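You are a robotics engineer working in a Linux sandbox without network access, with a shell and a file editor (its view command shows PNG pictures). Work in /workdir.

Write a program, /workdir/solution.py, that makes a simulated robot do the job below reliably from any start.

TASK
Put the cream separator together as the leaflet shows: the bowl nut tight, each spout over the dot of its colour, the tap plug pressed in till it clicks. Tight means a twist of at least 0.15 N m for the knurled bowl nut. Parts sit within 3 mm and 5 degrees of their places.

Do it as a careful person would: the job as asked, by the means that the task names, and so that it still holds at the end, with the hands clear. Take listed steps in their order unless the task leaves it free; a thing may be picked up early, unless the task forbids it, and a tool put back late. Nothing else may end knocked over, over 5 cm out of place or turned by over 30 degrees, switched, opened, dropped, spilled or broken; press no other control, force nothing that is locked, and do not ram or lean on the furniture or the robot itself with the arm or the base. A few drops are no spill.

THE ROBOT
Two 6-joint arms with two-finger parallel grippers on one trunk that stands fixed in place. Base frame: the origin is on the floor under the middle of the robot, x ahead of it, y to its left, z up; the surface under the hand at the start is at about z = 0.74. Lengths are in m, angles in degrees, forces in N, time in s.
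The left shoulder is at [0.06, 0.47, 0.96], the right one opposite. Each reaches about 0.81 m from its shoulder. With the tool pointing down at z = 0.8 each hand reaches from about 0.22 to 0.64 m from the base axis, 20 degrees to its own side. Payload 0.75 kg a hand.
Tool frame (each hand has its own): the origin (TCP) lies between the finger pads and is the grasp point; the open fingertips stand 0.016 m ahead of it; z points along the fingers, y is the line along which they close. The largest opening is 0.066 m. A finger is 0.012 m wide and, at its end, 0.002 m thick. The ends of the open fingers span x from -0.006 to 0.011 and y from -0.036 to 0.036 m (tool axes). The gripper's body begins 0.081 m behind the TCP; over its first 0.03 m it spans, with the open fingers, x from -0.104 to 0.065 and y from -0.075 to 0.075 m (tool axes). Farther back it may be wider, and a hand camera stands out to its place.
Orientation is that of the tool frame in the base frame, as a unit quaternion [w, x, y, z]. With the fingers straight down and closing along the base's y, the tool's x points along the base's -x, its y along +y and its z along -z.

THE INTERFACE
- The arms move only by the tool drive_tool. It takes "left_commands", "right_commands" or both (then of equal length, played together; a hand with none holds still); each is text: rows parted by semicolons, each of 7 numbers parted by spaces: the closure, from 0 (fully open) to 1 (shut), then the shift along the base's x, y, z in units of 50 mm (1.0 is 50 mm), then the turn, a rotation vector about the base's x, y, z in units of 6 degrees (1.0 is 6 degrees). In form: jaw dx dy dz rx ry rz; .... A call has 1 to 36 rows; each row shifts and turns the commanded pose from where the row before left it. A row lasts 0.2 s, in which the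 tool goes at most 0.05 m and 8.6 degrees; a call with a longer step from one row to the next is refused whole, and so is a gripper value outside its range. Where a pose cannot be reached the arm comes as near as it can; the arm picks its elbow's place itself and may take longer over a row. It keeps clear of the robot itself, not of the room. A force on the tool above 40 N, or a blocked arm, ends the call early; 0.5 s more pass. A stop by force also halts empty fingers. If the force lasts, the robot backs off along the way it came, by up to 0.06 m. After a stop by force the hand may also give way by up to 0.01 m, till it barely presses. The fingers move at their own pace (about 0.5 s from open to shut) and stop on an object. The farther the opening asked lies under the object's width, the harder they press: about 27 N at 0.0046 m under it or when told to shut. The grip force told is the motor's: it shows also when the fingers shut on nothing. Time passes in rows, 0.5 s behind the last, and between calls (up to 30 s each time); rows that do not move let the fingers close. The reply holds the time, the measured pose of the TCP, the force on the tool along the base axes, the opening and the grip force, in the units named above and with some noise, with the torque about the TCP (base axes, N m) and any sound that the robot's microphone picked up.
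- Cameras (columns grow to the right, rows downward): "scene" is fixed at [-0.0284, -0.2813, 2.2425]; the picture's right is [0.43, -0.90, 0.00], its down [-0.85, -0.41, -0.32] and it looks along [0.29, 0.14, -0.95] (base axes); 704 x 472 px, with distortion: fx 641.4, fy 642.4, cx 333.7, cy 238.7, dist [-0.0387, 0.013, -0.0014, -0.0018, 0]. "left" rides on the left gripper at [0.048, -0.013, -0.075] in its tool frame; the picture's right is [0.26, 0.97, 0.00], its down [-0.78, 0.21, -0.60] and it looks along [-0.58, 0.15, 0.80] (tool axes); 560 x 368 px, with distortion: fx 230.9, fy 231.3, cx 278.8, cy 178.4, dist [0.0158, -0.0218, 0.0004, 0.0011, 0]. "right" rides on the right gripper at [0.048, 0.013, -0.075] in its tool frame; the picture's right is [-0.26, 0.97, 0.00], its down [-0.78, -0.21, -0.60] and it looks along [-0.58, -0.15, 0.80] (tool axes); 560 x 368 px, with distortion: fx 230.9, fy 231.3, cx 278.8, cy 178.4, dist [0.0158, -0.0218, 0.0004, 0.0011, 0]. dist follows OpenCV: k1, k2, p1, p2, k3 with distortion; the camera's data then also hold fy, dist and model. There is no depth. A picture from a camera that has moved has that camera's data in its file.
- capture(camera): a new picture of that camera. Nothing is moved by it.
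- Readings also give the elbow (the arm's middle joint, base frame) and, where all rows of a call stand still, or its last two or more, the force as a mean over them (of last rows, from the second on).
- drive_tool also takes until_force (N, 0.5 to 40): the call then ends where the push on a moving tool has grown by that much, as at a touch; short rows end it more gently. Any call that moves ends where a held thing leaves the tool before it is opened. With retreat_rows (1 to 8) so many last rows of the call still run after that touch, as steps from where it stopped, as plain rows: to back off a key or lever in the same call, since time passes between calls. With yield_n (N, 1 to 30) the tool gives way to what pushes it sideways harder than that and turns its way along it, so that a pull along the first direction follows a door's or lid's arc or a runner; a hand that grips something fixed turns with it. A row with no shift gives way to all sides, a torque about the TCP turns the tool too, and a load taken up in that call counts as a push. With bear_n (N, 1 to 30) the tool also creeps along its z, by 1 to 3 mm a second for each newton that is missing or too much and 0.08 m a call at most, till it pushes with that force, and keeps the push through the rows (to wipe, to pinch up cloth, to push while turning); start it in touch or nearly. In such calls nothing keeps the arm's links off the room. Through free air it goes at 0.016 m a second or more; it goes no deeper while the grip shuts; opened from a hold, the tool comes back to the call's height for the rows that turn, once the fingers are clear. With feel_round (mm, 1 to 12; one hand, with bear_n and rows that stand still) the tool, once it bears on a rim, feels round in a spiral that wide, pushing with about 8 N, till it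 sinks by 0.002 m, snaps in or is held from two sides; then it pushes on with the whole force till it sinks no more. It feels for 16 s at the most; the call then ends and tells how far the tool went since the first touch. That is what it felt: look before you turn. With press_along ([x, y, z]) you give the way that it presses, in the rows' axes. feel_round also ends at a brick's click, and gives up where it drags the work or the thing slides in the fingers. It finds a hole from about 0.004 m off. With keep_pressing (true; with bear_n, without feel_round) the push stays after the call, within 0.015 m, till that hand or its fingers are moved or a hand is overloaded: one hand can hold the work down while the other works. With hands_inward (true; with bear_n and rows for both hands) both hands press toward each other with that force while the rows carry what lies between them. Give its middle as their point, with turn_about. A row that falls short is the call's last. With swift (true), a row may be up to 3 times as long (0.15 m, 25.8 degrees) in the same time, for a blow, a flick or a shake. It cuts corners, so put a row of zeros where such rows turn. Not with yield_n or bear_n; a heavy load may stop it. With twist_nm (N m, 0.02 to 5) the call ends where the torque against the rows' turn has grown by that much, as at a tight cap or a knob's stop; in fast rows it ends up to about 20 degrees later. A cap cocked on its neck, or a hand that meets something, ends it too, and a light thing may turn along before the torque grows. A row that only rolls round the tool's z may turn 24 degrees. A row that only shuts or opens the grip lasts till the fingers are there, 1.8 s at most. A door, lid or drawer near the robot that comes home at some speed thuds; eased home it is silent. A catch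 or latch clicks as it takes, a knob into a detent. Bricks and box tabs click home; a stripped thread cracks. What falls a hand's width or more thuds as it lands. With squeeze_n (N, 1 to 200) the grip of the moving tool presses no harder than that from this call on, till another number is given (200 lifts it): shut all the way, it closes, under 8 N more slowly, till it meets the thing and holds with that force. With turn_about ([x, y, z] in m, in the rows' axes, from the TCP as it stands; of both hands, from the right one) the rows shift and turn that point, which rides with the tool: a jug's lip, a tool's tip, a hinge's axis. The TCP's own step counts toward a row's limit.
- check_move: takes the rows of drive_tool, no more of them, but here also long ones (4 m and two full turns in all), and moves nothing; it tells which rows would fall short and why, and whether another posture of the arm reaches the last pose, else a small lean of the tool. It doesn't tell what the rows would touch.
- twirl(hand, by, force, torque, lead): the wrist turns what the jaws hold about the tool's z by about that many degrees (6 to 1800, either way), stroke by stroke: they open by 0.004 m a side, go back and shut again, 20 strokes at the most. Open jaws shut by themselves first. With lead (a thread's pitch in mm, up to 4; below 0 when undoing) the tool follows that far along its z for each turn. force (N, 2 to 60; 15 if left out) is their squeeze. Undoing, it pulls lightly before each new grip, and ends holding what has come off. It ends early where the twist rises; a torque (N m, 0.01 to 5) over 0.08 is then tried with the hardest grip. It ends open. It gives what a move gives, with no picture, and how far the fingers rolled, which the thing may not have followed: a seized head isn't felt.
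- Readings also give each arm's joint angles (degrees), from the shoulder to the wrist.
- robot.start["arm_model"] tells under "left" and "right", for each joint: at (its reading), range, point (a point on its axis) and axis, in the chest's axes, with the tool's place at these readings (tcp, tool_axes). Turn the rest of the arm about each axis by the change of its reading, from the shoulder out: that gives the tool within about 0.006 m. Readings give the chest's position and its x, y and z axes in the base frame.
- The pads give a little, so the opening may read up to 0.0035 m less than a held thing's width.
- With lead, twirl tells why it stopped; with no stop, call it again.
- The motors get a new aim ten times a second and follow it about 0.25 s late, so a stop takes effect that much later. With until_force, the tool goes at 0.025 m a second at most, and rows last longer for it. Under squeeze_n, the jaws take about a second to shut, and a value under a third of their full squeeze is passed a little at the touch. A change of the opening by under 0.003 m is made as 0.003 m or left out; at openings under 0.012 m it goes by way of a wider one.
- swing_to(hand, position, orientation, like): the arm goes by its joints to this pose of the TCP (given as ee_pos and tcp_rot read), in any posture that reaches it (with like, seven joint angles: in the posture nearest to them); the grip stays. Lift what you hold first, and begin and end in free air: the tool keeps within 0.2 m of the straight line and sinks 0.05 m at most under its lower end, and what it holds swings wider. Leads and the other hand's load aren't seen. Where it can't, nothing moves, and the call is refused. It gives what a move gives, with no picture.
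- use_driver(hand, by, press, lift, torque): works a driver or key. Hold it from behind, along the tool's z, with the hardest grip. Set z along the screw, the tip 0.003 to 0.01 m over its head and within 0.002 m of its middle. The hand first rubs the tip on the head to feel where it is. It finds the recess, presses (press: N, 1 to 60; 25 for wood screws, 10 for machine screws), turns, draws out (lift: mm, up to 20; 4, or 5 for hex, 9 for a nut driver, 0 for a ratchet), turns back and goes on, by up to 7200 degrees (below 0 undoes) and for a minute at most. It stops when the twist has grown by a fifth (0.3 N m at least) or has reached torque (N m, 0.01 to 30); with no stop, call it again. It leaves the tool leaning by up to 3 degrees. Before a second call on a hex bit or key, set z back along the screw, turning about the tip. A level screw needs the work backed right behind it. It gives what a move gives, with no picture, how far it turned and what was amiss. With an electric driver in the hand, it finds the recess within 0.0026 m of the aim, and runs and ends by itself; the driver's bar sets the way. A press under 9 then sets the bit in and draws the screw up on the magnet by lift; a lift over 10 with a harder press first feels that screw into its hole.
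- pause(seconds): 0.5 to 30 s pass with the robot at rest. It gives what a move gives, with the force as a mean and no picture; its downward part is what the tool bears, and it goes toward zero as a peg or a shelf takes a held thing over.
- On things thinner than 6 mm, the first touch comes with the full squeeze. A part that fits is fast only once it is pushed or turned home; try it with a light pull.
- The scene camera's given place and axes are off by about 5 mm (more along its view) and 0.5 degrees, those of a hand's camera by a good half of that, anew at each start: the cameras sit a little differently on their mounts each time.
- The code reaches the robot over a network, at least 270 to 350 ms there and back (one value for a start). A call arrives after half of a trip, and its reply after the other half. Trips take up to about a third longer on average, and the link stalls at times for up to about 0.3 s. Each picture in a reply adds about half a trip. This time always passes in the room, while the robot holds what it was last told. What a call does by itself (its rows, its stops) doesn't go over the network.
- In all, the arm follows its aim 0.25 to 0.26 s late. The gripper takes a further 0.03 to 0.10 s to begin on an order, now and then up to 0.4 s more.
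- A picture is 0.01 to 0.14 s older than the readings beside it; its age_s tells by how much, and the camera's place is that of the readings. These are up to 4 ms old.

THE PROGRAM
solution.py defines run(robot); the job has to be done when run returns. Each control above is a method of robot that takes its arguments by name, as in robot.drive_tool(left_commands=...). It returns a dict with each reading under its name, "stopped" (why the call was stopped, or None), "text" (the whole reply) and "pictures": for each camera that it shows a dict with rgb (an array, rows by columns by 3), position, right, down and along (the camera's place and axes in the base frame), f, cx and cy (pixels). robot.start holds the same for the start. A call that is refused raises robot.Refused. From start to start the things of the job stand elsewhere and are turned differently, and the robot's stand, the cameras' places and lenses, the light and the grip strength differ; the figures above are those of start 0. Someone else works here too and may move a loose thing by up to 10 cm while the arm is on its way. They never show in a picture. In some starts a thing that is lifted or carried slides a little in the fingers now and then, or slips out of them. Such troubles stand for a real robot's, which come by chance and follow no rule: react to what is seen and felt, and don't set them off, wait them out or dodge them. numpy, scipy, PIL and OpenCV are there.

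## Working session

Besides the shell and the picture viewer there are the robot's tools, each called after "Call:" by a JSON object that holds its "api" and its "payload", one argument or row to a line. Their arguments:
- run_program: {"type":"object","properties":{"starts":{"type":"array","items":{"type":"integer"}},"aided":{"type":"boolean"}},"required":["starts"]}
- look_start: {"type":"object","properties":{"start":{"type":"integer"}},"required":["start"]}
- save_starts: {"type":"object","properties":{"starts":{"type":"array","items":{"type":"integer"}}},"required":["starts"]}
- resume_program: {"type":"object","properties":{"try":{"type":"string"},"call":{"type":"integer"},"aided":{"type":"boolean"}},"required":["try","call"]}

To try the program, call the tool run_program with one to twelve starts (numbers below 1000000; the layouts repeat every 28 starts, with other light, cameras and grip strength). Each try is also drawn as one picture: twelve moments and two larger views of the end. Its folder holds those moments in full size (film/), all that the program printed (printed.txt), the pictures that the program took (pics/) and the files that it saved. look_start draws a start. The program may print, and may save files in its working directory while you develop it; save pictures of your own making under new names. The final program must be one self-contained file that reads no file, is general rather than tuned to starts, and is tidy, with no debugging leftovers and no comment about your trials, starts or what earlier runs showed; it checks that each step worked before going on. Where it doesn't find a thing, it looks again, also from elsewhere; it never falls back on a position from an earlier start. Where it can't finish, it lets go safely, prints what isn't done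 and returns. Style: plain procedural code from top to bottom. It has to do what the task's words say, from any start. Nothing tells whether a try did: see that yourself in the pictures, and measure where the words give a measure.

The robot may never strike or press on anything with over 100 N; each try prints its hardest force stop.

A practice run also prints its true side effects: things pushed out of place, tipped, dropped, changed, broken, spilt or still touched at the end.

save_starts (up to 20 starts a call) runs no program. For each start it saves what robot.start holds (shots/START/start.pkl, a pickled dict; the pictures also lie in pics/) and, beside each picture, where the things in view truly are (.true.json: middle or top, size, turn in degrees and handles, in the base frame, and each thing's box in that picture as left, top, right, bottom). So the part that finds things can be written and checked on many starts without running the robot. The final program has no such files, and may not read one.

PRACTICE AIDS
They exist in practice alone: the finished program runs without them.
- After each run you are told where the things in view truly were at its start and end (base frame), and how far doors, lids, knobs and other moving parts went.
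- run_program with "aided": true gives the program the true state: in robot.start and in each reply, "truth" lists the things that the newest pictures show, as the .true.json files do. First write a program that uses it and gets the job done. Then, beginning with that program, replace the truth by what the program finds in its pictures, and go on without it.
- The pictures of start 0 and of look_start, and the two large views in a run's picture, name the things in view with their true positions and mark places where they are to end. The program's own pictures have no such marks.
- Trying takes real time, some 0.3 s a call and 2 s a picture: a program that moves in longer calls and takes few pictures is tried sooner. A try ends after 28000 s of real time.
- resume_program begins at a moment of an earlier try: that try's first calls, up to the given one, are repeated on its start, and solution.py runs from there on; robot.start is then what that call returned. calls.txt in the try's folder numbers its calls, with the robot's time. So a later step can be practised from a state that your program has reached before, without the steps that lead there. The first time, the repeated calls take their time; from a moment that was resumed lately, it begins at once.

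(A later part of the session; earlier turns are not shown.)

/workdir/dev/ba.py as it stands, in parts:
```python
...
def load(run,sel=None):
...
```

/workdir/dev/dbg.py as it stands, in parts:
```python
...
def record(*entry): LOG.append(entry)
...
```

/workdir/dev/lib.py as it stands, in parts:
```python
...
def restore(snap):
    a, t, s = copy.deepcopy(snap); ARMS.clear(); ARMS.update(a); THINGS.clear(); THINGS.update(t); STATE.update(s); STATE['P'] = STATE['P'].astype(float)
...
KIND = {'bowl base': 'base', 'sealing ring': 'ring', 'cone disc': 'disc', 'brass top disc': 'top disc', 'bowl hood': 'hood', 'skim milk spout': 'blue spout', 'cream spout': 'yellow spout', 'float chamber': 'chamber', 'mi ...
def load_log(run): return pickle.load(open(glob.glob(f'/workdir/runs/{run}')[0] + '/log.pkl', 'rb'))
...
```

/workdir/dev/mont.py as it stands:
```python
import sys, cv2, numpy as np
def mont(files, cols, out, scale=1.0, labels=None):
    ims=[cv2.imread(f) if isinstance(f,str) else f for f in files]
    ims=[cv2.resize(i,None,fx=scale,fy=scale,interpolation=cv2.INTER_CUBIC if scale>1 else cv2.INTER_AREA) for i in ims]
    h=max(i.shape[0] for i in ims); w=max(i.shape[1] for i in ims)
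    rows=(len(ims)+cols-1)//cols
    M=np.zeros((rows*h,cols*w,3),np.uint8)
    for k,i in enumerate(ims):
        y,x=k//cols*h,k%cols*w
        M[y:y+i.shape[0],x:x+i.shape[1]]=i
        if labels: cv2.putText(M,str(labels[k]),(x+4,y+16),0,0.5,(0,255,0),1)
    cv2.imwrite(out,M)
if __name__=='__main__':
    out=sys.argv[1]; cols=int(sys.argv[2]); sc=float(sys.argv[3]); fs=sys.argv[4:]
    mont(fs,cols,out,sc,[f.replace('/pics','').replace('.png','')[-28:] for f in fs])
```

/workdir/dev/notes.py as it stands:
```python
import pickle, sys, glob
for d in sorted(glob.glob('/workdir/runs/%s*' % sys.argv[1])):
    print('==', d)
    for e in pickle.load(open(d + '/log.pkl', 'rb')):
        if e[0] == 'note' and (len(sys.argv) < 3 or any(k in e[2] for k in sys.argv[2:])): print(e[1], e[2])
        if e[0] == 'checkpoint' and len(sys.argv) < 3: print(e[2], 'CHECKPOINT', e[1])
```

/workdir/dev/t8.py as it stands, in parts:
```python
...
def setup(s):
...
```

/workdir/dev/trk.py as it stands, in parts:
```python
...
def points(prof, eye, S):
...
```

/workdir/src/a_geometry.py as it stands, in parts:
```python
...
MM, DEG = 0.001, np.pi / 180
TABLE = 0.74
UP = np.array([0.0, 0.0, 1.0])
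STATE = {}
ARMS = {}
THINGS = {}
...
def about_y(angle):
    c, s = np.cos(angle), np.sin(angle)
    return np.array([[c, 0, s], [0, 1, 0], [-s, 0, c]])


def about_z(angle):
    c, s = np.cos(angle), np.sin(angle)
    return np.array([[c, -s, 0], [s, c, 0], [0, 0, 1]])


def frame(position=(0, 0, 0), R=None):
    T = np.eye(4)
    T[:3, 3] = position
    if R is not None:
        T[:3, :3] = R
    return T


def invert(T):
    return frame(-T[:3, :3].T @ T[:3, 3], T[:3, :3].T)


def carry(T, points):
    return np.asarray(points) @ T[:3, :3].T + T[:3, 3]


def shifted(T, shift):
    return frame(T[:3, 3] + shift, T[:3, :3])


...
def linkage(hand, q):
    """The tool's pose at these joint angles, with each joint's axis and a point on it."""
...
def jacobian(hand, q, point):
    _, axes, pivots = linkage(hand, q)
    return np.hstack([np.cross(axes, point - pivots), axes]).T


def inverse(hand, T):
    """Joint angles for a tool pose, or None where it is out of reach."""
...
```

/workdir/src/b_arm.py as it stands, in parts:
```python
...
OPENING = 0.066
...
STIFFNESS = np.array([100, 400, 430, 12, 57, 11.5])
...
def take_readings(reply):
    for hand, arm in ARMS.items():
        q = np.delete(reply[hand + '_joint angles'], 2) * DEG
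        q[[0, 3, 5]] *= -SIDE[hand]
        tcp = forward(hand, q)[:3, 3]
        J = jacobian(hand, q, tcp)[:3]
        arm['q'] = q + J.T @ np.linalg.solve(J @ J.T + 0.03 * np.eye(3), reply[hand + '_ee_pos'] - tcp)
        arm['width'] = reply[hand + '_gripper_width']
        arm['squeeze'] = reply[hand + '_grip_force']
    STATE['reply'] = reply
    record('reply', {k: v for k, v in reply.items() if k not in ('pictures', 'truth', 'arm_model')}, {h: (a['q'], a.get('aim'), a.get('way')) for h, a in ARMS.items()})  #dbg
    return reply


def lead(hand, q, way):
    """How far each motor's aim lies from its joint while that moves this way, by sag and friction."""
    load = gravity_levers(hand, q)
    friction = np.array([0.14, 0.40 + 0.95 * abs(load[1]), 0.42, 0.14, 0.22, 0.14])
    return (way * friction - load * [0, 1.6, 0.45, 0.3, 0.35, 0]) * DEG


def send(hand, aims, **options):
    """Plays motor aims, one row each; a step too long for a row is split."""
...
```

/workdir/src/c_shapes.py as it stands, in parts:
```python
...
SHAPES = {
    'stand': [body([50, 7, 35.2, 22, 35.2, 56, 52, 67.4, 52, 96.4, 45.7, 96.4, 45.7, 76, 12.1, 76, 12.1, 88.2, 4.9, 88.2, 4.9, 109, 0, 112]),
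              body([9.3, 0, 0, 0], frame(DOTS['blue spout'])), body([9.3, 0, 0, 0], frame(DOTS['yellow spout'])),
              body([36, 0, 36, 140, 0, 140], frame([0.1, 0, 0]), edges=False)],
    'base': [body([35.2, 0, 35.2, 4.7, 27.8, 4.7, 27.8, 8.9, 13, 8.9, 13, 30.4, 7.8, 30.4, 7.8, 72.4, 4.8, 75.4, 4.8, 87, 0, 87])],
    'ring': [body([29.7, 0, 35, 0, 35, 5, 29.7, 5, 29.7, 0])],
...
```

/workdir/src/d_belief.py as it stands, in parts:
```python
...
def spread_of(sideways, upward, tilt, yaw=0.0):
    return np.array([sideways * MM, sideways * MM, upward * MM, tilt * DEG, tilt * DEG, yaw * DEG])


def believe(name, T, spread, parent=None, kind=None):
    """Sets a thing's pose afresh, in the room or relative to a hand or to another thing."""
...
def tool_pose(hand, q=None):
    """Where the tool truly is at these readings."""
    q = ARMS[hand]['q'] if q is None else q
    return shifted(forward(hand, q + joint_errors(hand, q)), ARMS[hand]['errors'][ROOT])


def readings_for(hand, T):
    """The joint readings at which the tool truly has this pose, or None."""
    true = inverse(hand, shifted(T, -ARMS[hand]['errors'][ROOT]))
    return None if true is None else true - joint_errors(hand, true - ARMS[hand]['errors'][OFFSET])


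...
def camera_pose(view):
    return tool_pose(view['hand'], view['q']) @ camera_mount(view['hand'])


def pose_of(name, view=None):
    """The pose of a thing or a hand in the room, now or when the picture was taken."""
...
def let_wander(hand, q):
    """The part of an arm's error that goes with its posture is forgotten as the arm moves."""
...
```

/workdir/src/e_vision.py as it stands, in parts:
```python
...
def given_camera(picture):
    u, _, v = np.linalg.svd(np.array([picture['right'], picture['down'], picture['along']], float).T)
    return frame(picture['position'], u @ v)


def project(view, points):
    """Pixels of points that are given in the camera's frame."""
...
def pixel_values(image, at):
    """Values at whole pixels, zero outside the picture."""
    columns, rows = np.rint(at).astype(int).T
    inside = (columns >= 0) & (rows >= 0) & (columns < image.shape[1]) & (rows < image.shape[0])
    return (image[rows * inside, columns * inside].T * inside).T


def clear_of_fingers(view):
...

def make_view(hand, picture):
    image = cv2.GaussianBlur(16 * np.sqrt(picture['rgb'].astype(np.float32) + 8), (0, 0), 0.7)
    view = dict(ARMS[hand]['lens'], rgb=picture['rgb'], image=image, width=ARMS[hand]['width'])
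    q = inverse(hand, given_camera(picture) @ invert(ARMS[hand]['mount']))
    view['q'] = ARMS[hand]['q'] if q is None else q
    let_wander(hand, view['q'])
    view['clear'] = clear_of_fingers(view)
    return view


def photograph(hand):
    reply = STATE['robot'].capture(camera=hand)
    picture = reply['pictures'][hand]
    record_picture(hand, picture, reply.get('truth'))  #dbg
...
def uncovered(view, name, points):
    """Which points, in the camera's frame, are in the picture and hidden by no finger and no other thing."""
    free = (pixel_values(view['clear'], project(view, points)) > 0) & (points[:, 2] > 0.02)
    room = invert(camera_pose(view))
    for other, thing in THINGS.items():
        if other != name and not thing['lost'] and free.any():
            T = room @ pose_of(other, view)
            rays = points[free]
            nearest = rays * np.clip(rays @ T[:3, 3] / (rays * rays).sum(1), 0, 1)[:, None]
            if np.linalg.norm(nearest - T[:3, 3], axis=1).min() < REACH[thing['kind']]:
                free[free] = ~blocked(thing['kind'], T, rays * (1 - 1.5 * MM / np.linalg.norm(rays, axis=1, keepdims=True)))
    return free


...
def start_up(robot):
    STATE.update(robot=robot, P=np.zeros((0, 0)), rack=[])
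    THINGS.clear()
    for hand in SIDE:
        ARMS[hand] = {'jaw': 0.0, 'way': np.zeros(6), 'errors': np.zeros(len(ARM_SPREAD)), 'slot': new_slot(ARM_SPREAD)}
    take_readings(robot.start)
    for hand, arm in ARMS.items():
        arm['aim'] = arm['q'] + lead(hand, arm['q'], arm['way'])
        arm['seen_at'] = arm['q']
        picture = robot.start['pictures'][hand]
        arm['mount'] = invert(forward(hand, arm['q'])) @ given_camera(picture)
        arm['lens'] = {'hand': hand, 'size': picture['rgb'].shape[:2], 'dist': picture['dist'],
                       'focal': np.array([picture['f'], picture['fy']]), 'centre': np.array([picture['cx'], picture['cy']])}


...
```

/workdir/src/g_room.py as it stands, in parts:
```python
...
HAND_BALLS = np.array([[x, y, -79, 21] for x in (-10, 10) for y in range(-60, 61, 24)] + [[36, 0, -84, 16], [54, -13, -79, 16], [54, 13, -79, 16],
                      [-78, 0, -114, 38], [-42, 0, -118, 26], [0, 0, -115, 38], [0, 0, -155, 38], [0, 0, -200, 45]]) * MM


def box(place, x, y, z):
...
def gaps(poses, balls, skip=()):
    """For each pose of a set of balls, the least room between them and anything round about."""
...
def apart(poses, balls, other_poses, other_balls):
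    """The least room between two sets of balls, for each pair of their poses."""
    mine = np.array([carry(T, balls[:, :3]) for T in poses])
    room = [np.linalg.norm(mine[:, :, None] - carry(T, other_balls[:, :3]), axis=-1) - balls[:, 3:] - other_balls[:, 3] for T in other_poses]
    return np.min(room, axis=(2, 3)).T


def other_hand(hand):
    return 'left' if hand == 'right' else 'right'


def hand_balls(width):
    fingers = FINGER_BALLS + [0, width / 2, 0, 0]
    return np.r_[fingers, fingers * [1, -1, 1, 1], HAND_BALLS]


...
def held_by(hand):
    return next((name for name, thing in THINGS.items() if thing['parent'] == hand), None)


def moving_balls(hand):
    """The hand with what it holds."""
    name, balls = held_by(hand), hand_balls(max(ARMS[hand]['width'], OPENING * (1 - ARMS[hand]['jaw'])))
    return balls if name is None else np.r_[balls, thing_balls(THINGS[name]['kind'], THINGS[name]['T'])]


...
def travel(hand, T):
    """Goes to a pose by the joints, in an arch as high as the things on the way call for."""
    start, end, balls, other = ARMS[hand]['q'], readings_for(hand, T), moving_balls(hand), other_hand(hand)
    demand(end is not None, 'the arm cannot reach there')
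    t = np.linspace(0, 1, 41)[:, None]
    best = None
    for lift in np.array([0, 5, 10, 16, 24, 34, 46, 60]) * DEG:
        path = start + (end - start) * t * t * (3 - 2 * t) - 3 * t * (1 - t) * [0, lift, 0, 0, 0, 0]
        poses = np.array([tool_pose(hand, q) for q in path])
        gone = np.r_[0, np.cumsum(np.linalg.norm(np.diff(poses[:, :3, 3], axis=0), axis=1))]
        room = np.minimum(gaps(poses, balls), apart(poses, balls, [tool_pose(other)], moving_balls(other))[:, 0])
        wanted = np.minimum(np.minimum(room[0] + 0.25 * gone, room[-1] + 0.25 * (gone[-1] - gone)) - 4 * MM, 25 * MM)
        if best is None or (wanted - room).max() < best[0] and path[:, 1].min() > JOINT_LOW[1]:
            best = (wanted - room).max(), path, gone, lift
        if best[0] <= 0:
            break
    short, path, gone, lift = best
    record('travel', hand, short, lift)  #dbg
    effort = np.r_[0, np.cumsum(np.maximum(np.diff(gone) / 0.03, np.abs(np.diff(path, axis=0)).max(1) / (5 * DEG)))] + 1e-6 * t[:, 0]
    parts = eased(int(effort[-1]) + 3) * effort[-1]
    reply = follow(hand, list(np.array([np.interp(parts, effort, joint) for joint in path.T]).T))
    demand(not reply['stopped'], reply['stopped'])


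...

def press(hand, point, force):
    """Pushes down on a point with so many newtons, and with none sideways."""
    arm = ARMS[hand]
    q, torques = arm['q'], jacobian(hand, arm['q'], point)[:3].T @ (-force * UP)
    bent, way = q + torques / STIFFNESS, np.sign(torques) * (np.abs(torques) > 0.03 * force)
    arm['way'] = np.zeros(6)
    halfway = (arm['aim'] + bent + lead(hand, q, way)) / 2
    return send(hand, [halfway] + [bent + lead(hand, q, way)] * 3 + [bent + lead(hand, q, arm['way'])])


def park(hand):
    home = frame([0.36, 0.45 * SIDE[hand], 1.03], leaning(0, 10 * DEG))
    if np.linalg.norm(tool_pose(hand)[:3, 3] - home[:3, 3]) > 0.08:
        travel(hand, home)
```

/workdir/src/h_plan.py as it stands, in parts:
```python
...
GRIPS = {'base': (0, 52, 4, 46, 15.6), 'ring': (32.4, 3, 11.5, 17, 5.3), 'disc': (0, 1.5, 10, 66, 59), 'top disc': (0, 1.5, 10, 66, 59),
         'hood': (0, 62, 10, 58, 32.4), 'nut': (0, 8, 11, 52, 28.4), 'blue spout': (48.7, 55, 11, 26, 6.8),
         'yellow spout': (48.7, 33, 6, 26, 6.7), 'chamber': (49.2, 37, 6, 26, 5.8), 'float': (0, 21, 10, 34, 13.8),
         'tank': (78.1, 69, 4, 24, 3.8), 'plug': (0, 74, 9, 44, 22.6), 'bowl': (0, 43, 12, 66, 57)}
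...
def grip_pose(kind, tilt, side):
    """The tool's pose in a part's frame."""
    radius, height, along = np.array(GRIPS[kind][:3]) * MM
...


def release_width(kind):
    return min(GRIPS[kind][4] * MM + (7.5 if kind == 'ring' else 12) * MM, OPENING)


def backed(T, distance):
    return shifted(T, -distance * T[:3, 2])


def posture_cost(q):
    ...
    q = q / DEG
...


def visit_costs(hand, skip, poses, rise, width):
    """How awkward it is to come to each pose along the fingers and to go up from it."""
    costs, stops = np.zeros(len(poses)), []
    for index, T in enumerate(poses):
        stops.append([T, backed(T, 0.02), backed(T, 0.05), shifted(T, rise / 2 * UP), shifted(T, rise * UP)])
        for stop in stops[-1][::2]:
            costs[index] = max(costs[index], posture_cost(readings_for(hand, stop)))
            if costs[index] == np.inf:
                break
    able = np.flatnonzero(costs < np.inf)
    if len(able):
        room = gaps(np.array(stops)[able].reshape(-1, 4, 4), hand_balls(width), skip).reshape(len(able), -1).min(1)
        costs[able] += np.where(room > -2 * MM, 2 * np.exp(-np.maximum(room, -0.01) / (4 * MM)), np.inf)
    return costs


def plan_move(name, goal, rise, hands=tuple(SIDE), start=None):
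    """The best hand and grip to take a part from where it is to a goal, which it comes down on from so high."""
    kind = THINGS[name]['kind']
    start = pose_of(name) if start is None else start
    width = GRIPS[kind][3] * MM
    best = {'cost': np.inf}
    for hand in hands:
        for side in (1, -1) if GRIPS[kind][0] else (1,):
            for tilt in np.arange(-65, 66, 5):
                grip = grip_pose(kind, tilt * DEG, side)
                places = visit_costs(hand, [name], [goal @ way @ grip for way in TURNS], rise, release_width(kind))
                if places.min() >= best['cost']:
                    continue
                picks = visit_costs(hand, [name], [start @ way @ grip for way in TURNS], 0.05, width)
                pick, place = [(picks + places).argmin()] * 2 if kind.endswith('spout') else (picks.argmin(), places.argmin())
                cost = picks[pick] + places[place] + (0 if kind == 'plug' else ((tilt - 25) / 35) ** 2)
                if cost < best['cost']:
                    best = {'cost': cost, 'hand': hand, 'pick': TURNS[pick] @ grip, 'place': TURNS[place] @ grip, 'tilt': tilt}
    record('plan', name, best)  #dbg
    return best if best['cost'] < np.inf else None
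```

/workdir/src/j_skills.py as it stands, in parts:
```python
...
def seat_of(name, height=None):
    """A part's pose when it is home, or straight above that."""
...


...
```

View /workdir/runs/016_start2/film.png

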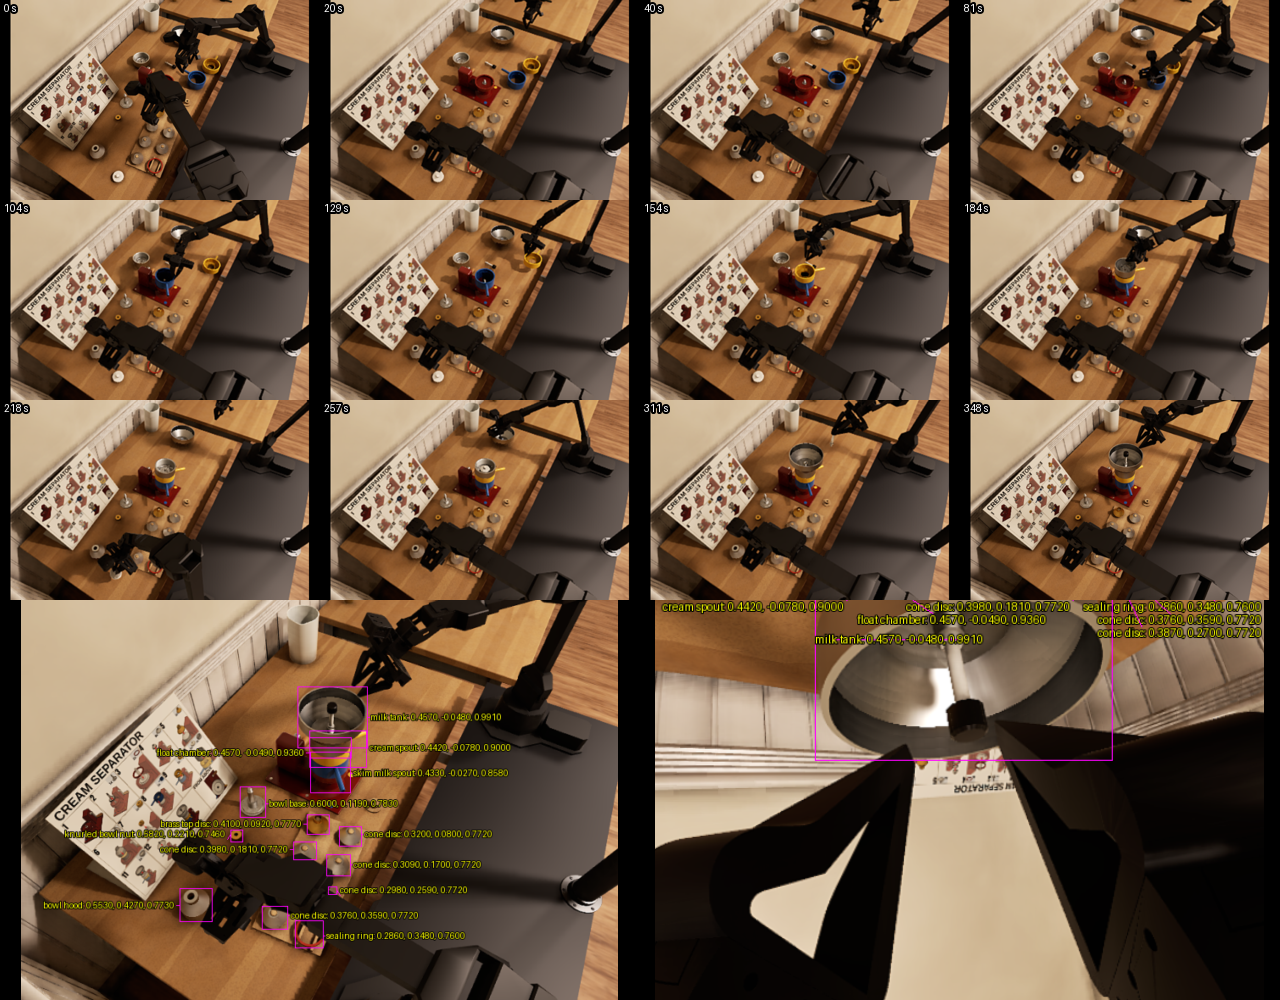

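```bash
cd /workdir; cat > dev/err.py <<'EOF'
# usage: err.py RUN   belief (just before the next picture's time) against truth, relative to the stand, for the thing in hand
exec(open('/workdir/dev/lib.py').read())
for d in sorted(glob.glob('/workdir/runs/%s*' % sys.argv[1])):
    L = pickle.load(open(d + '/log.pkl', 'rb')); P = [e for e in L if e[0] == 'picture']; print('==', d)
    for k, e in enumerate(P):
        if not e[4] or k < 12: continue
        restore(e[3]); name = held_by('left') or held_by('right')
        if name is None or (len(sys.argv) > 2 and name not in sys.argv[2:]): continue
        tr = [t for t in (e[4]['things'] if isinstance(e[4], dict) else e[4]) if KIND[t['name']] == THINGS[name]['kind']]
        if not tr: continue
        T = pose_of(name); H = SHAPES[THINGS[name]['kind']][0]['outline'][:, 1].max()
        c = carry(T, [0.032 if 'spout' in name else 0, 0, H / 2])
        t = min(tr, key=lambda t: np.linalg.norm(np.array(t['centre']) - c))
        print(k, 'c%d' % e[5], name, 'belief-truth', np.round((c - t['centre']) / MM, 1), 'z', round((T[2, 3] - TABLE) / MM, 1), 'tilt', round(np.arccos(min(T[2, 2], 1)) / DEG, 1), t['tilt'], 'stand', np.round(pose_of('stand')[:3, 3] / MM, 1))
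EOF
python dev/err.py 016 tank chamber | cut -c1-150; python dev/notes.py 016_start0 | grep -A14 "plan tank" | cut -c1-200
```

```text
== /workdir/runs/016_start0
25 c80 chamber belief-truth [-5.8 -2.9 -0.6] z 224.4 tilt 1.7 2 stand [ 403.6 -102.8  740. ]
26 c82 chamber belief-truth [-4.8 -3.9  0.7] z 192.7 tilt 1.2 1 stand [ 403.6 -102.8  739.9]
27 c86 chamber belief-truth [-5.  -3.4 -0.8] z 172.2 tilt 0.8 0 stand [ 403.6 -102.8  739.9]
36 c124 tank belief-truth [-9.4 -3.5  2. ] z 236.0 tilt 0.7 2 stand [ 403.2 -102.1  739.9]
37 c126 tank belief-truth [-6.3 -3.9  1.8] z 231.8 tilt 1.4 2 stand [ 403.2 -102.1  739.9]
38 c133 tank belief-truth [-7.5 -4.4 -0.7] z 217.3 tilt 0.4 5 stand [ 403.2 -102.1  739.9]
== /workdir/runs/016_start18
25 c80 chamber belief-truth [-2.9  1.4 -0.7] z 195.3 tilt 1.0 1 stand [402.2  99.2 740.2]
26 c82 chamber belief-truth [-3.7  1.4 -0.3] z 192.7 tilt 0.8 1 stand [402.2  99.2 740.2]
27 c87 chamber belief-truth [-3.   1.2 -2.8] z 171.2 tilt 0.5 1 stand [402.2  99.2 740.2]
36 c122 tank belief-truth [-1.9  0.7 -1.6] z 230.5 tilt 1.6 1 stand [402.7  99.  740.2]
37 c124 tank belief-truth [-1.9 -1.9  0.1] z 233.1 tilt 0.9 1 stand [402.7  99.3 740.2]
38 c129 tank belief-truth [-1.7 -2.3 -0.5] z 211.5 tilt 0.6 0 stand [402.7  99.3 740.2]
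== /workdir/runs/016_start2
25 c78 chamber belief-truth [ 1.3  4.1 -1.2] z 193.8 tilt 0.5 0 stand [455.2 -46.3 740.1]
26 c80 chamber belief-truth [ 0.4  3.5 -0.7] z 192.3 tilt 0.3 1 stand [455.4 -46.3 740.1]
27 c86 chamber belief-truth [ 0.6  4.3 -1. ] z 173.0 tilt 0.7 1 stand [455.4 -46.3 740.1]
36 c125 tank belief-truth [2.1 2.  3.6] z 231.6 tilt 0.9 4 stand [455.1 -45.7 740. ]
37 c127 tank belief-truth [-0.4  4.  -0.1] z 232.9 tilt 0.1 0 stand [455.  -45.6 740. ]
38 c131 tank belief-truth [ 0.   5.5 -3.5] z 209.5 tilt 0.3 2 stand [455.  -45.6 740. ]
== /workdir/runs/016_start23
== /workdir/runs/016_start27
25 c77 chamber belief-truth [-2.3 -5.7 -1.4] z 193.6 tilt 0.5 1 stand [ 403.4 -153.2  740. ]
26 c79 chamber belief-truth [-1.4 -3.3  0.2] z 197.2 tilt 0.4 0 stand [ 403.3 -153.2  740. ]
27 c84 chamber belief-truth [-1.7 -3.2  0.1] z 173.1 tilt 0.2 0 stand [ 403.3 -153.2  740. ]
== /workdir/runs/016_start7
25 c83 chamber belief-truth [ 2.2 -1.5  1.5] z 192.5 tilt 0.2 1 stand [359.2 -50.1 740.2]
26 c85 chamber belief-truth [ 4.6 -0.1  4.3] z 193.3 tilt 0.2 1 stand [359.3 -50.1 740.2]
27 c89 chamber belief-truth [5.2 0.2 3.7] z 176.7 tilt 0.9 0 stand [359.3 -50.1 740.2]
36 c126 tank belief-truth [ 7.2 -1.5  4.7] z 233.7 tilt 0.5 3 stand [359.2 -50.1 740.2]
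37 c128 tank belief-truth [5.9 0.1 2.6] z 231.6 tilt 0.5 0 stand [359.3 -49.8 740.2]
38 c135 tank belief-truth [5.1 0.9 0.8] z 212.8 tilt 0.8 1 stand [359.3 -49.8 740.2]
115 plan tank ('right', 25, 0.5)
118 take look tank 0.88 [-0.2 -0.6  0.1 -0.   0.   0. ]
121 closed [-0.2  0.5  1. ] after [-1.8  0.3  0.8] width 2.00 26.90
122 CHECKPOINT held tank
124 sight tank 0.69 moved [-2.5 -1.1  1.7  1.3 -0.1  1.3] tower [None, None, None, None] [ 0.  0. -0.] w 2.00
126 sight tank 0.69 moved [-0.1 -0.1 -0.   0.1  0.1 -0. ] tower [None, None, None, None] [ 0. -0. -0.] w 2.20
130 at entry [-0.1 -0.1 11. ]
131 down to 3.50 [2.  0.6 6.2] [3.9, 3.0, 9.3]
132 down to -3.00 [3.9 1.5 5.4] [4.1, 3.4, 16.8]
133 sight tank 0.45 moved [-5.6  1.1 -2.8 -1.  -2.3  1.5] tower [None, None, None, None] [ 0. -0. -0.] w 2.00
133 held home [ 7.9 10.5  4.   0. ]
138 placed tank [None, None, None, None] [ 8.5 10.9  4.2  0. ]
138 [('skim milk ', [0.373, -0.098], [0.829, 0.887], 176.0, 0), ('cream spou', [0.253, 0.021], [0.733, 0.833], 157.0, 160), ('float cham', [0.354, 0.403], [0.74, 0.786], -109.0, 180), ('milk float', [
138 CHECKPOINT tank
138 plan plug ('right', 45, 4.3)
```

```bash
cd /workdir; python dev/notes.py 016_start27 | tail -12 | cut -c1-220; tail -8 runs/016_start27/calls.txt | cut -c1-200; cat runs/016_start27/printed.txt | tail; python - <<'EOF'
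exec(open('/workdir/dev/lib.py').read())
L=load_log('016_start27')
R=[e for e in L if e[0]=='reply']
for e in R[-3:]:
    r=e[1]; print(r['stopped'], r['right_ee_pos'], r['right_joint angles'], r['right_elbow'], r['right_contact_force'], 'left', r['left_ee_pos'])
print(R[-1][1]['text'][:700])
print([e for e in L if e[0]=='travel'][-3:]); p=[e for e in L if e[0]=='plan'][-1][2]; print(p['hand'],p['tilt'],p['cost'])
EOF
```

```text
84 sight chamber 0.50 moved [ 0.  -0.2  0.   0.1  0.1  0.1] tower [None, None, None] [ 0.  0. -0.] w 5.20
84 held home [0.7 2.1 0.3 0. ]
89 placed chamber [None, None, None, 0.62] [0.9 2.  0.3 0. ]
89 [('skim milk ', [0.384, -0.126], [0.829, 0.887], 132.0, 0), ('cream spou', [0.386, -0.175], [0.879, 0.921], -128.0, 0), ('float cham', [0.405, -0.149], [0.913, 0.959], -116.0, 0), ('milk float', [0.445, 0.358], [0.74,
89 CHECKPOINT chamber
89 relay float left 35 8.77 [560. -10. 740.]
92 take look float 0.61 [ 2.1 -0.3  0.4 -0.6 -0.1  0. ]
95 closed [ 0.1  0.2 -0.5] after [-0.1  0.7 -0.4] width 12.60 29.80
98 sight float 0.54 moved [-0.8 -0.1 -0.3 -0.1 -0.3  0.1] tower [None, None, None, None] [ 0.  0. -0.] w 12.60
103 plan float ('right', 30, 5.0)
106 take look float 0.71 [ 1.2 -4.3  0.   0.3 -0.1 -0. ]
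107 TROUBLE float stopped in row 7 (right hand): the arm was blocked; the commanded pose is now the measured one
102 233.2 s drive_tool
103 236.1 s drive_tool
104 241.8 s drive_tool
105 248.7 s drive_tool
106 249.0 s capture
107 251.5 s drive_tool
108 251.8 s capture
109 252.4 s capture
float stopped in row 7 (right hand): the arm was blocked; the commanded pose is now the measured one
None [0.3597, -0.4499, 1.0332] [5.3, -17.5, 0.0, 114.2, -2.3, 73.0, 7.4] [0.027, -0.4728, 1.2639] [2.8, 0.4, 0.3] left [0.3591, 0.4495, 1.0342]
None [0.5371, -0.0202, 0.8249] [43.2, 51.3, 0.0, 59.2, 0.6, 38.3, -1.1] [0.2581, -0.2841, 1.101] [2.1, 1.6, 3.9] left [0.3578, 0.4499, 1.0336]
stopped in row 7 (right hand): the arm was blocked; the commanded pose is now the measured one [0.5465, -0.0187, 0.7902] [42.7, 57.0, 0.0, 54.6, 1.1, 38.2, -1.8] [0.2689, -0.2771, 1.073] [-0.1, -0.4, -0.9] left [0.3575, 0.4502, 1.0336]
time: 251.5
left_ee_pos: [0.3575, 0.4502, 1.0336]
left_tcp_rot: [0.086, -0.012, 0.996, 0.014]
left_contact_force: [-0.7, -0.3, 0.0]
left_wrist_torque: [0.08, -0.14, 0.02]
left_gripper_width: 0.0255
left_grip_force: 0.0
left_joint angles: [5.6, -17.5, 0.0, 113.9, -2.8, 74.0, 7.5]
left_elbow: [0.0271, 0.4727, 1.2641]
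right_ee_pos: [0.5465, -0.0187, 0.7902]
right_tcp_rot: [0.242, -0.359, 0.896, 0.099]
right_contact_force: [-0.1, -0.4, -0.9]
right_wrist_torque: [0.25, -0.19, -0.06]
right_gripper_width: 0.034
right_grip_force: 0.1
right_joint angles: [42.7, 57.0, 0.0, 54.6, 1.1, 38.2, -1.8]
right_elbow: [0.2689, -0.2771, 1.073]
right joints allow a turn about the tool's z of: [170.0, -170.0]
the 
[('travel', 'left', np.float64(-0.00226553710829986), np.float64(0.17453292519943295)), ('travel', 'left', np.float64(-0.004), np.float64(0.0)), ('travel', 'right', np.float64(-0.0014168868740446448), np.float64(0.5934119456780721))]
right 30 5.024280110008347
```

```bash
cd /workdir; python - <<'EOF'
import cv2,glob
f=sorted(glob.glob('runs/016_start27/film/*.png')); print(f)
im=cv2.imread('runs/016_start27/film.png'); cv2.imwrite('tmp/m.png', im[600:1000])
EOF
```

```text
['runs/016_start27/film/00_0s.png', 'runs/016_start27/film/01_12s.png', 'runs/016_start27/film/02_32s.png', 'runs/016_start27/film/03_71s.png', 'runs/016_start27/film/04_82s.png', 'runs/016_start27/film/05_105s.png', 'runs/016_start27/film/06_119s.png', 'runs/016_start27/film/07_144s.png', 'runs/016_start27/film/08_164s.png', 'runs/016_start27/film/09_188s.png', 'runs/016_start27/film/10_228s.png', 'runs/016_start27/film/11_253s.png']
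```

View /workdir/tmp/m.png

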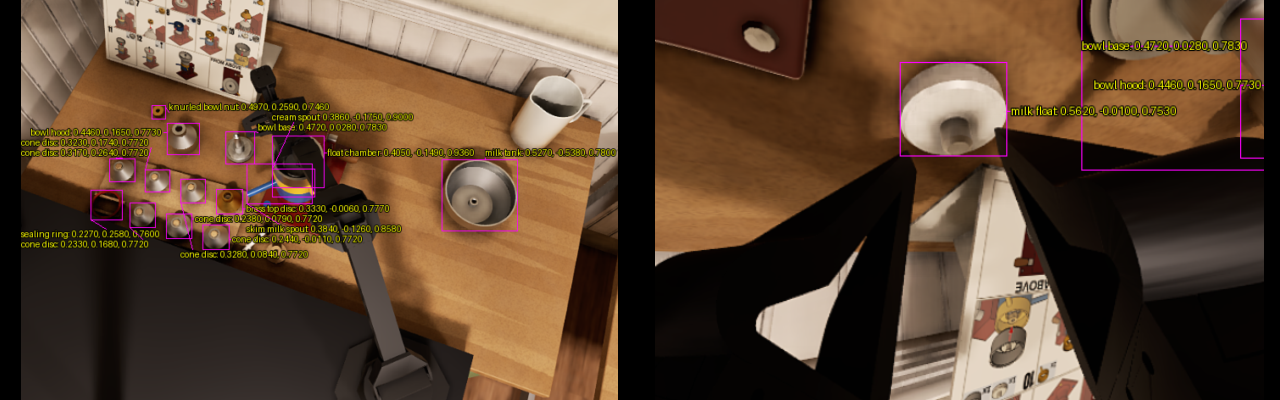

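```bash
cd /workdir; python - <<'EOF'
exec(open('/workdir/dev/lib.py').read())
L=load_log('016_start2')
R=[e[1] for e in L if e[0]=='reply']
r=[r for r in R if 'snap' in r['text']][0]
print({k:v for k,v in r.items() if 'left' not in k and 'right' not in k and k!='text'}); print(r['text'][-420:])
import collections
for run in glob.glob('runs/01*'):
    try: L=pickle.load(open(run+'/log.pkl','rb'))
    except Exception as e: continue
    print(run, collections.Counter(l for e in L if e[0]=='reply' for l in e[1]['text'].split('\n') if 'heard' in l))
EOF
git -C /workdir status 2>/dev/null | head -3; cp -r src tmp/src_v016
```

```text
{'stopped': None, 'time': 332.6, 'chest position': [-0.0001, 0.0001, 0.9599], 'chest axes': [[1.0, 0.0, 0.0001], [0.0, 1.0, -0.0001], [-0.0001, 0.0001, 1.0]], 'heard': 'snap'}
contact_force: [10.2, 11.3, 13.7]
right_wrist_torque: [0.23, -0.18, 0.01]
right_gripper_width: 0.0226
right_grip_force: 30.9
right_joint angles: [46.9, 13.6, 0.0, 88.0, -2.4, 31.3, -1.8]
right_elbow: [0.148, -0.3762, 1.238]
right joints allow a turn about the tool's z of: [170.0, -170.0]
chest position: [-0.0001, 0.0001, 0.9599]
chest axes: [[1.0, 0.0, 0.0001], [0.0, 1.0, -0.0001], [-0.0001, 0.0001, 1.0]]
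heard: snap
runs/014_start3 Counter()
runs/016_start27 Counter()
runs/016_start2 Counter({'heard: snap': 1})
runs/016_start18 Counter()
runs/012_start2 Counter()
runs/014_start2 Counter()
runs/010_start2 Counter()
runs/016_start7 Counter()
runs/015_start2 Counter()
runs/014_start7 Counter()
runs/016_start0 Counter({'heard: thud, thud, thud': 1, 'heard: thud': 1})
runs/011_start2 Counter()
runs/013_start2 Counter()
runs/016_start23 Counter()
```

```bash
cd /workdir; python - <<'EOF'
import re
def sub(f, a, b, n=1):
    s=open(f).read(); assert a in s, (f, a); open(f,'w').write(s.replace(a,b) if n==0 else s.replace(a,b,n))

sub('src/b_arm.py', "    STATE['reply'] = reply\n", "    STATE['heard'] += reply.get('heard') or ''\n    STATE['reply'] = reply  #dbg\n")
sub('src/e_vision.py', "STATE.update(robot=robot, P=np.zeros((0, 0)), rack=[])", "STATE.update(robot=robot, P=np.zeros((0, 0)), rack=[], heard='')")
sub('src/e_vision.py', '''def make_view(hand, picture):
    image = cv2.GaussianBlur(16 * np.sqrt(picture['rgb'].astype(np.float32) + 8), (0, 0), 0.7)
    view = dict(ARMS[hand]['lens'], rgb=picture['rgb'], image=image, width=ARMS[hand]['width'])
    q = inverse(hand, given_camera(picture) @ invert(ARMS[hand]['mount']))
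    view['q'] = ARMS[hand]['q'] if q is None else q
    let_wander(hand, view['q'])
    view['clear'] = clear_of_fingers(view)
    return view


def photograph(hand):
    reply = STATE['robot'].capture(camera=hand)
''', '''def blank_view(hand, q):
    """A view without a picture, to tell what would show from there."""
    view = dict(ARMS[hand]['lens'], q=q, width=ARMS[hand]['width'])
    other = other_hand(hand)
    view.update(clear=clear_of_fingers(view), other_hand=(tool_pose(other), hand_balls(ARMS[other]['width'])))
    return view


def make_view(hand, picture):
    q = inverse(hand, given_camera(picture) @ invert(ARMS[hand]['mount']))
    if q is not None:
        ARMS[hand]['q'] = q
    for side, arm in ARMS.items():
        let_wander(side, arm['q'])
    image = cv2.GaussianBlur(16 * np.sqrt(picture['rgb'].astype(np.float32) + 8), (0, 0), 0.7)
    return dict(blank_view(hand, ARMS[hand]['q']), rgb=picture['rgb'], image=image)


def photograph(hand):
    reply = STATE['robot'].capture(camera=hand)
    record('capture keys', list(reply))  #dbg
    if hand + '_joint angles' in reply: take_readings(reply)  #dbg
''')
sub('src/e_vision.py', '''    """Which points, in the camera's frame, are in the picture and hidden by no finger and no other thing."""
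    free = (pixel_values(view['clear'], project(view, points)) > 0) & (points[:, 2] > 0.02)
    room = invert(camera_pose(view))
''', '''    """Which points, in the camera's frame, are in the picture and hidden by no hand and no other thing."""
    free = (pixel_values(view['clear'], project(view, points)) > 0) & (points[:, 2] > 0.02)
    room = invert(camera_pose(view))
    T, balls = view['other_hand']
    centres, lengths = carry(room @ T, balls[:, :3]), np.linalg.norm(points, axis=1, keepdims=True)
    along = points / lengths @ centres.T
    free &= ~(((centres ** 2).sum(1) - along ** 2 < balls[:, 3] ** 2) & (along > 0) & (along < lengths)).any(1)
''')

# forearm in the collision model
sub('src/g_room.py', '''[0, 0, -200, 45]]) * MM
''', '''[0, 0, -200, 45]]) * MM
FOREARM_BALLS = np.array([[0, 0, -behind, 46] for behind in range(0, 281, 40)]) * MM
''')
sub('src/g_room.py', '''def other_hand(hand):
''', '''def forearm_pose(hand, q):
    """A frame at the wrist whose z runs along the forearm, away from the elbow."""
    return frame(linkage(hand, q)[2][3], about_z(q[0]) @ about_y(q[1] + q[2]))


def arm_room(hand, joints, balls, skip=(), others=()):
    """The least room round the hand and the forearm at each posture, also from the other arm at its given postures."""
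    mine = ([tool_pose(hand, q) for q in joints], balls), ([forearm_pose(hand, q) for q in joints], FOREARM_BALLS)
    room = [gaps(poses, shape, skip) for poses, shape in mine]
    other = other_hand(hand)
    for q in others:
        theirs = ([tool_pose(other, q)], moving_balls(other)), ([forearm_pose(other, q)], FOREARM_BALLS)
        room += [apart(*part, *their_part)[:, 0] for part in mine for their_part in theirs]
    return np.min(room, axis=0)


def other_hand(hand):
''')
sub('src/g_room.py', '''    start, end, balls, other = ARMS[hand]['q'], readings_for(hand, T), moving_balls(hand), other_hand(hand)
''', '''    start, end, balls = ARMS[hand]['q'], readings_for(hand, T), moving_balls(hand)
''')
sub('src/g_room.py', '''        room = np.minimum(gaps(poses, balls), apart(poses, balls, [tool_pose(other)], moving_balls(other))[:, 0])
''', '''        room = arm_room(hand, path, balls, others=[ARMS[other_hand(hand)]['q']])
''')
s=open('src/g_room.py').read()
a=s.index('def press(hand'); b=s.index('def park(hand')
s=s[:a]+'''def press(hand, q, point, force, shift):
    """From the posture q, pushes down on a point with so many newtons and moves it sideways by a shift."""
    arm, J = ARMS[hand], jacobian(hand, q, point)
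    torques = J[:3].T @ (-force * UP)
    bent = q + torques / STIFFNESS + np.linalg.solve(J, np.r_[shift, 0, 0, 0])
    way, arm['way'] = np.sign(torques) * (np.abs(torques) > 0.03 * force), np.zeros(6)
    full = bent + lead(hand, q, way)
    return send(hand, [(arm['aim'] + full) / 2, full, full, full, bent + lead(hand, q, arm['way'])])


'''+s[b:]
open('src/g_room.py','w').write(s)

s=open('src/h_plan.py').read()
a=s.index('def release_width'); b=s.index('def backed')
s=s[:a]+'''def release_width(kind):
    return min(GRIPS[kind][4] * MM + (7.5 if kind == 'ring' else 22 if GRIPS[kind][0] else 14) * MM, OPENING)


'''+s[b:]
a=s.index('def visit_costs'); b=s.index('def plan_move')
s=s[:a]+'''def visit_costs(hand, skip, poses, rise, width):
    """How awkward it is to come to each pose along the fingers and to go up from it."""
    costs, stops, forearms = np.zeros(len(poses)), [], []
    for index, T in enumerate(poses):
        joints = []
        for stop in (T, backed(T, 0.05), shifted(T, rise * UP)):
            if costs[index] < np.inf:
                joints.append(readings_for(hand, stop))
                costs[index] = max(costs[index], posture_cost(joints[-1]))
        if costs[index] < np.inf:
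            stops += [T, backed(T, 0.02), backed(T, 0.05), shifted(T, rise / 2 * UP), shifted(T, rise * UP)]
            forearms.append(forearm_pose(hand, joints[0]))
    if stops:
        room = gaps(stops, hand_balls(width), skip).reshape(len(forearms), -1).min(1)
        room = np.minimum(room, gaps(forearms, FOREARM_BALLS, skip) - 10 * MM)
        costs[costs < np.inf] += np.where(room > -2 * MM, 2 * np.exp(-np.maximum(room, -0.01) / (4 * MM)), np.inf)
    return costs


'''+s[b:]
open('src/h_plan.py','w').write(s)
EOF
sed -n '/^def plan_move/,$p' src/h_plan.py | head -5
python - <<'EOF'
exec(open('/workdir/dev/t8.py').read().split("if __name__")[0])
setup(2)
G=seat_of('base'); believe('base',invert(pose_of('stand'))@G,spread_of(1,1,1),parent='stand')
for rel in (97.8,98.5):
  for along,h in ((11.5,3),(12.5,3),(13,3.5)):
    GRIPS['ring']=(32.4,h,along,17,5.3)
    out=[]
    for tilt in range(-60,61,10):
        g=grip_pose('ring',tilt*DEG,1); T=seat_of('ring',rel)@g
        out.append('%d:%.1f/%.1f'%(tilt,gaps([T],hand_balls(release_width('ring')),['ring'])[0]/MM, gaps([backed(T,.02),backed(T,.05),shifted(T,.045*UP),shifted(T,.09*UP)],hand_balls(release_width('ring')),['ring']).min()/MM))
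    print(rel,along,h,' '.join(out))
EOF
```

```text
def plan_move(name, goal, rise, hands=tuple(SIDE), start=None):
    """The best hand and grip to take a part from where it is to a goal, which it comes down on from so high."""
    kind = THINGS[name]['kind']
    start = pose_of(name) if start is None else start
    width = GRIPS[kind][3] * MM
97.8 11.5 3 -60:-30.6/-30.4 -50:-30.6/-30.3 -40:-21.6/-12.0 -30:-7.0/0.6 -20:-14.0/-6.0 -10:-15.0/-12.4 0:-14.0/-5.0 10:-16.0/-2.4 20:-10.0/-6.8 30:-9.0/1.4 40:-3.5/8.5 50:-3.5/10.5 60:-3.5/7.7
97.8 12.5 3 -60:-30.6/-30.2 -50:-30.6/-30.1 -40:-20.9/-11.0 -30:-6.0/1.4 -20:-14.0/-5.8 -10:-15.0/-11.8 0:-14.0/-5.0 10:-16.0/-3.2 20:-9.8/-6.2 30:-8.8/1.6 40:-2.5/8.5 50:-3.5/10.5 60:-3.5/7.9
97.8 13 3.5 -60:-30.6/-30.0 -50:-30.6/-29.8 -40:-20.1/-10.0 -30:-6.0/2.2 -20:-14.0/-5.6 -10:-15.0/-11.0 0:-14.0/-4.8 10:-15.8/-3.0 20:-9.6/-5.6 30:-8.6/1.8 40:-2.5/8.5 50:-2.5/10.5 60:-2.5/8.9
98.5 11.5 3 -60:-30.6/-30.4 -50:-30.6/-30.1 -40:-20.9/-11.0 -30:-7.0/1.4 -20:-14.0/-5.8 -10:-15.0/-12.4 0:-14.0/-5.0 10:-16.0/-2.2 20:-10.0/-6.2 30:-8.8/1.6 40:-3.5/8.5 50:-3.5/10.5 60:-2.5/8.7
98.5 12.5 3 -60:-30.6/-30.2 -50:-30.6/-29.9 -40:-20.2/-10.0 -30:-6.0/2.4 -20:-14.0/-5.6 -10:-15.0/-11.8 0:-14.0/-4.8 10:-16.0/-3.0 20:-9.6/-5.6 30:-8.6/1.8 40:-2.5/8.5 50:-2.5/10.5 60:-2.5/8.9
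98.5 13 3.5 -60:-30.6/-30.0 -50:-30.6/-29.5 -40:-19.4/-9.0 -30:-6.0/3.2 -20:-14.0/-5.4 -10:-15.0/-11.0 0:-14.0/-4.6 10:-15.8/-2.4 20:-9.0/-4.8 30:-8.2/2.0 40:-0.8/8.5 50:-0.5/10.5 60:-0.5/9.9
```

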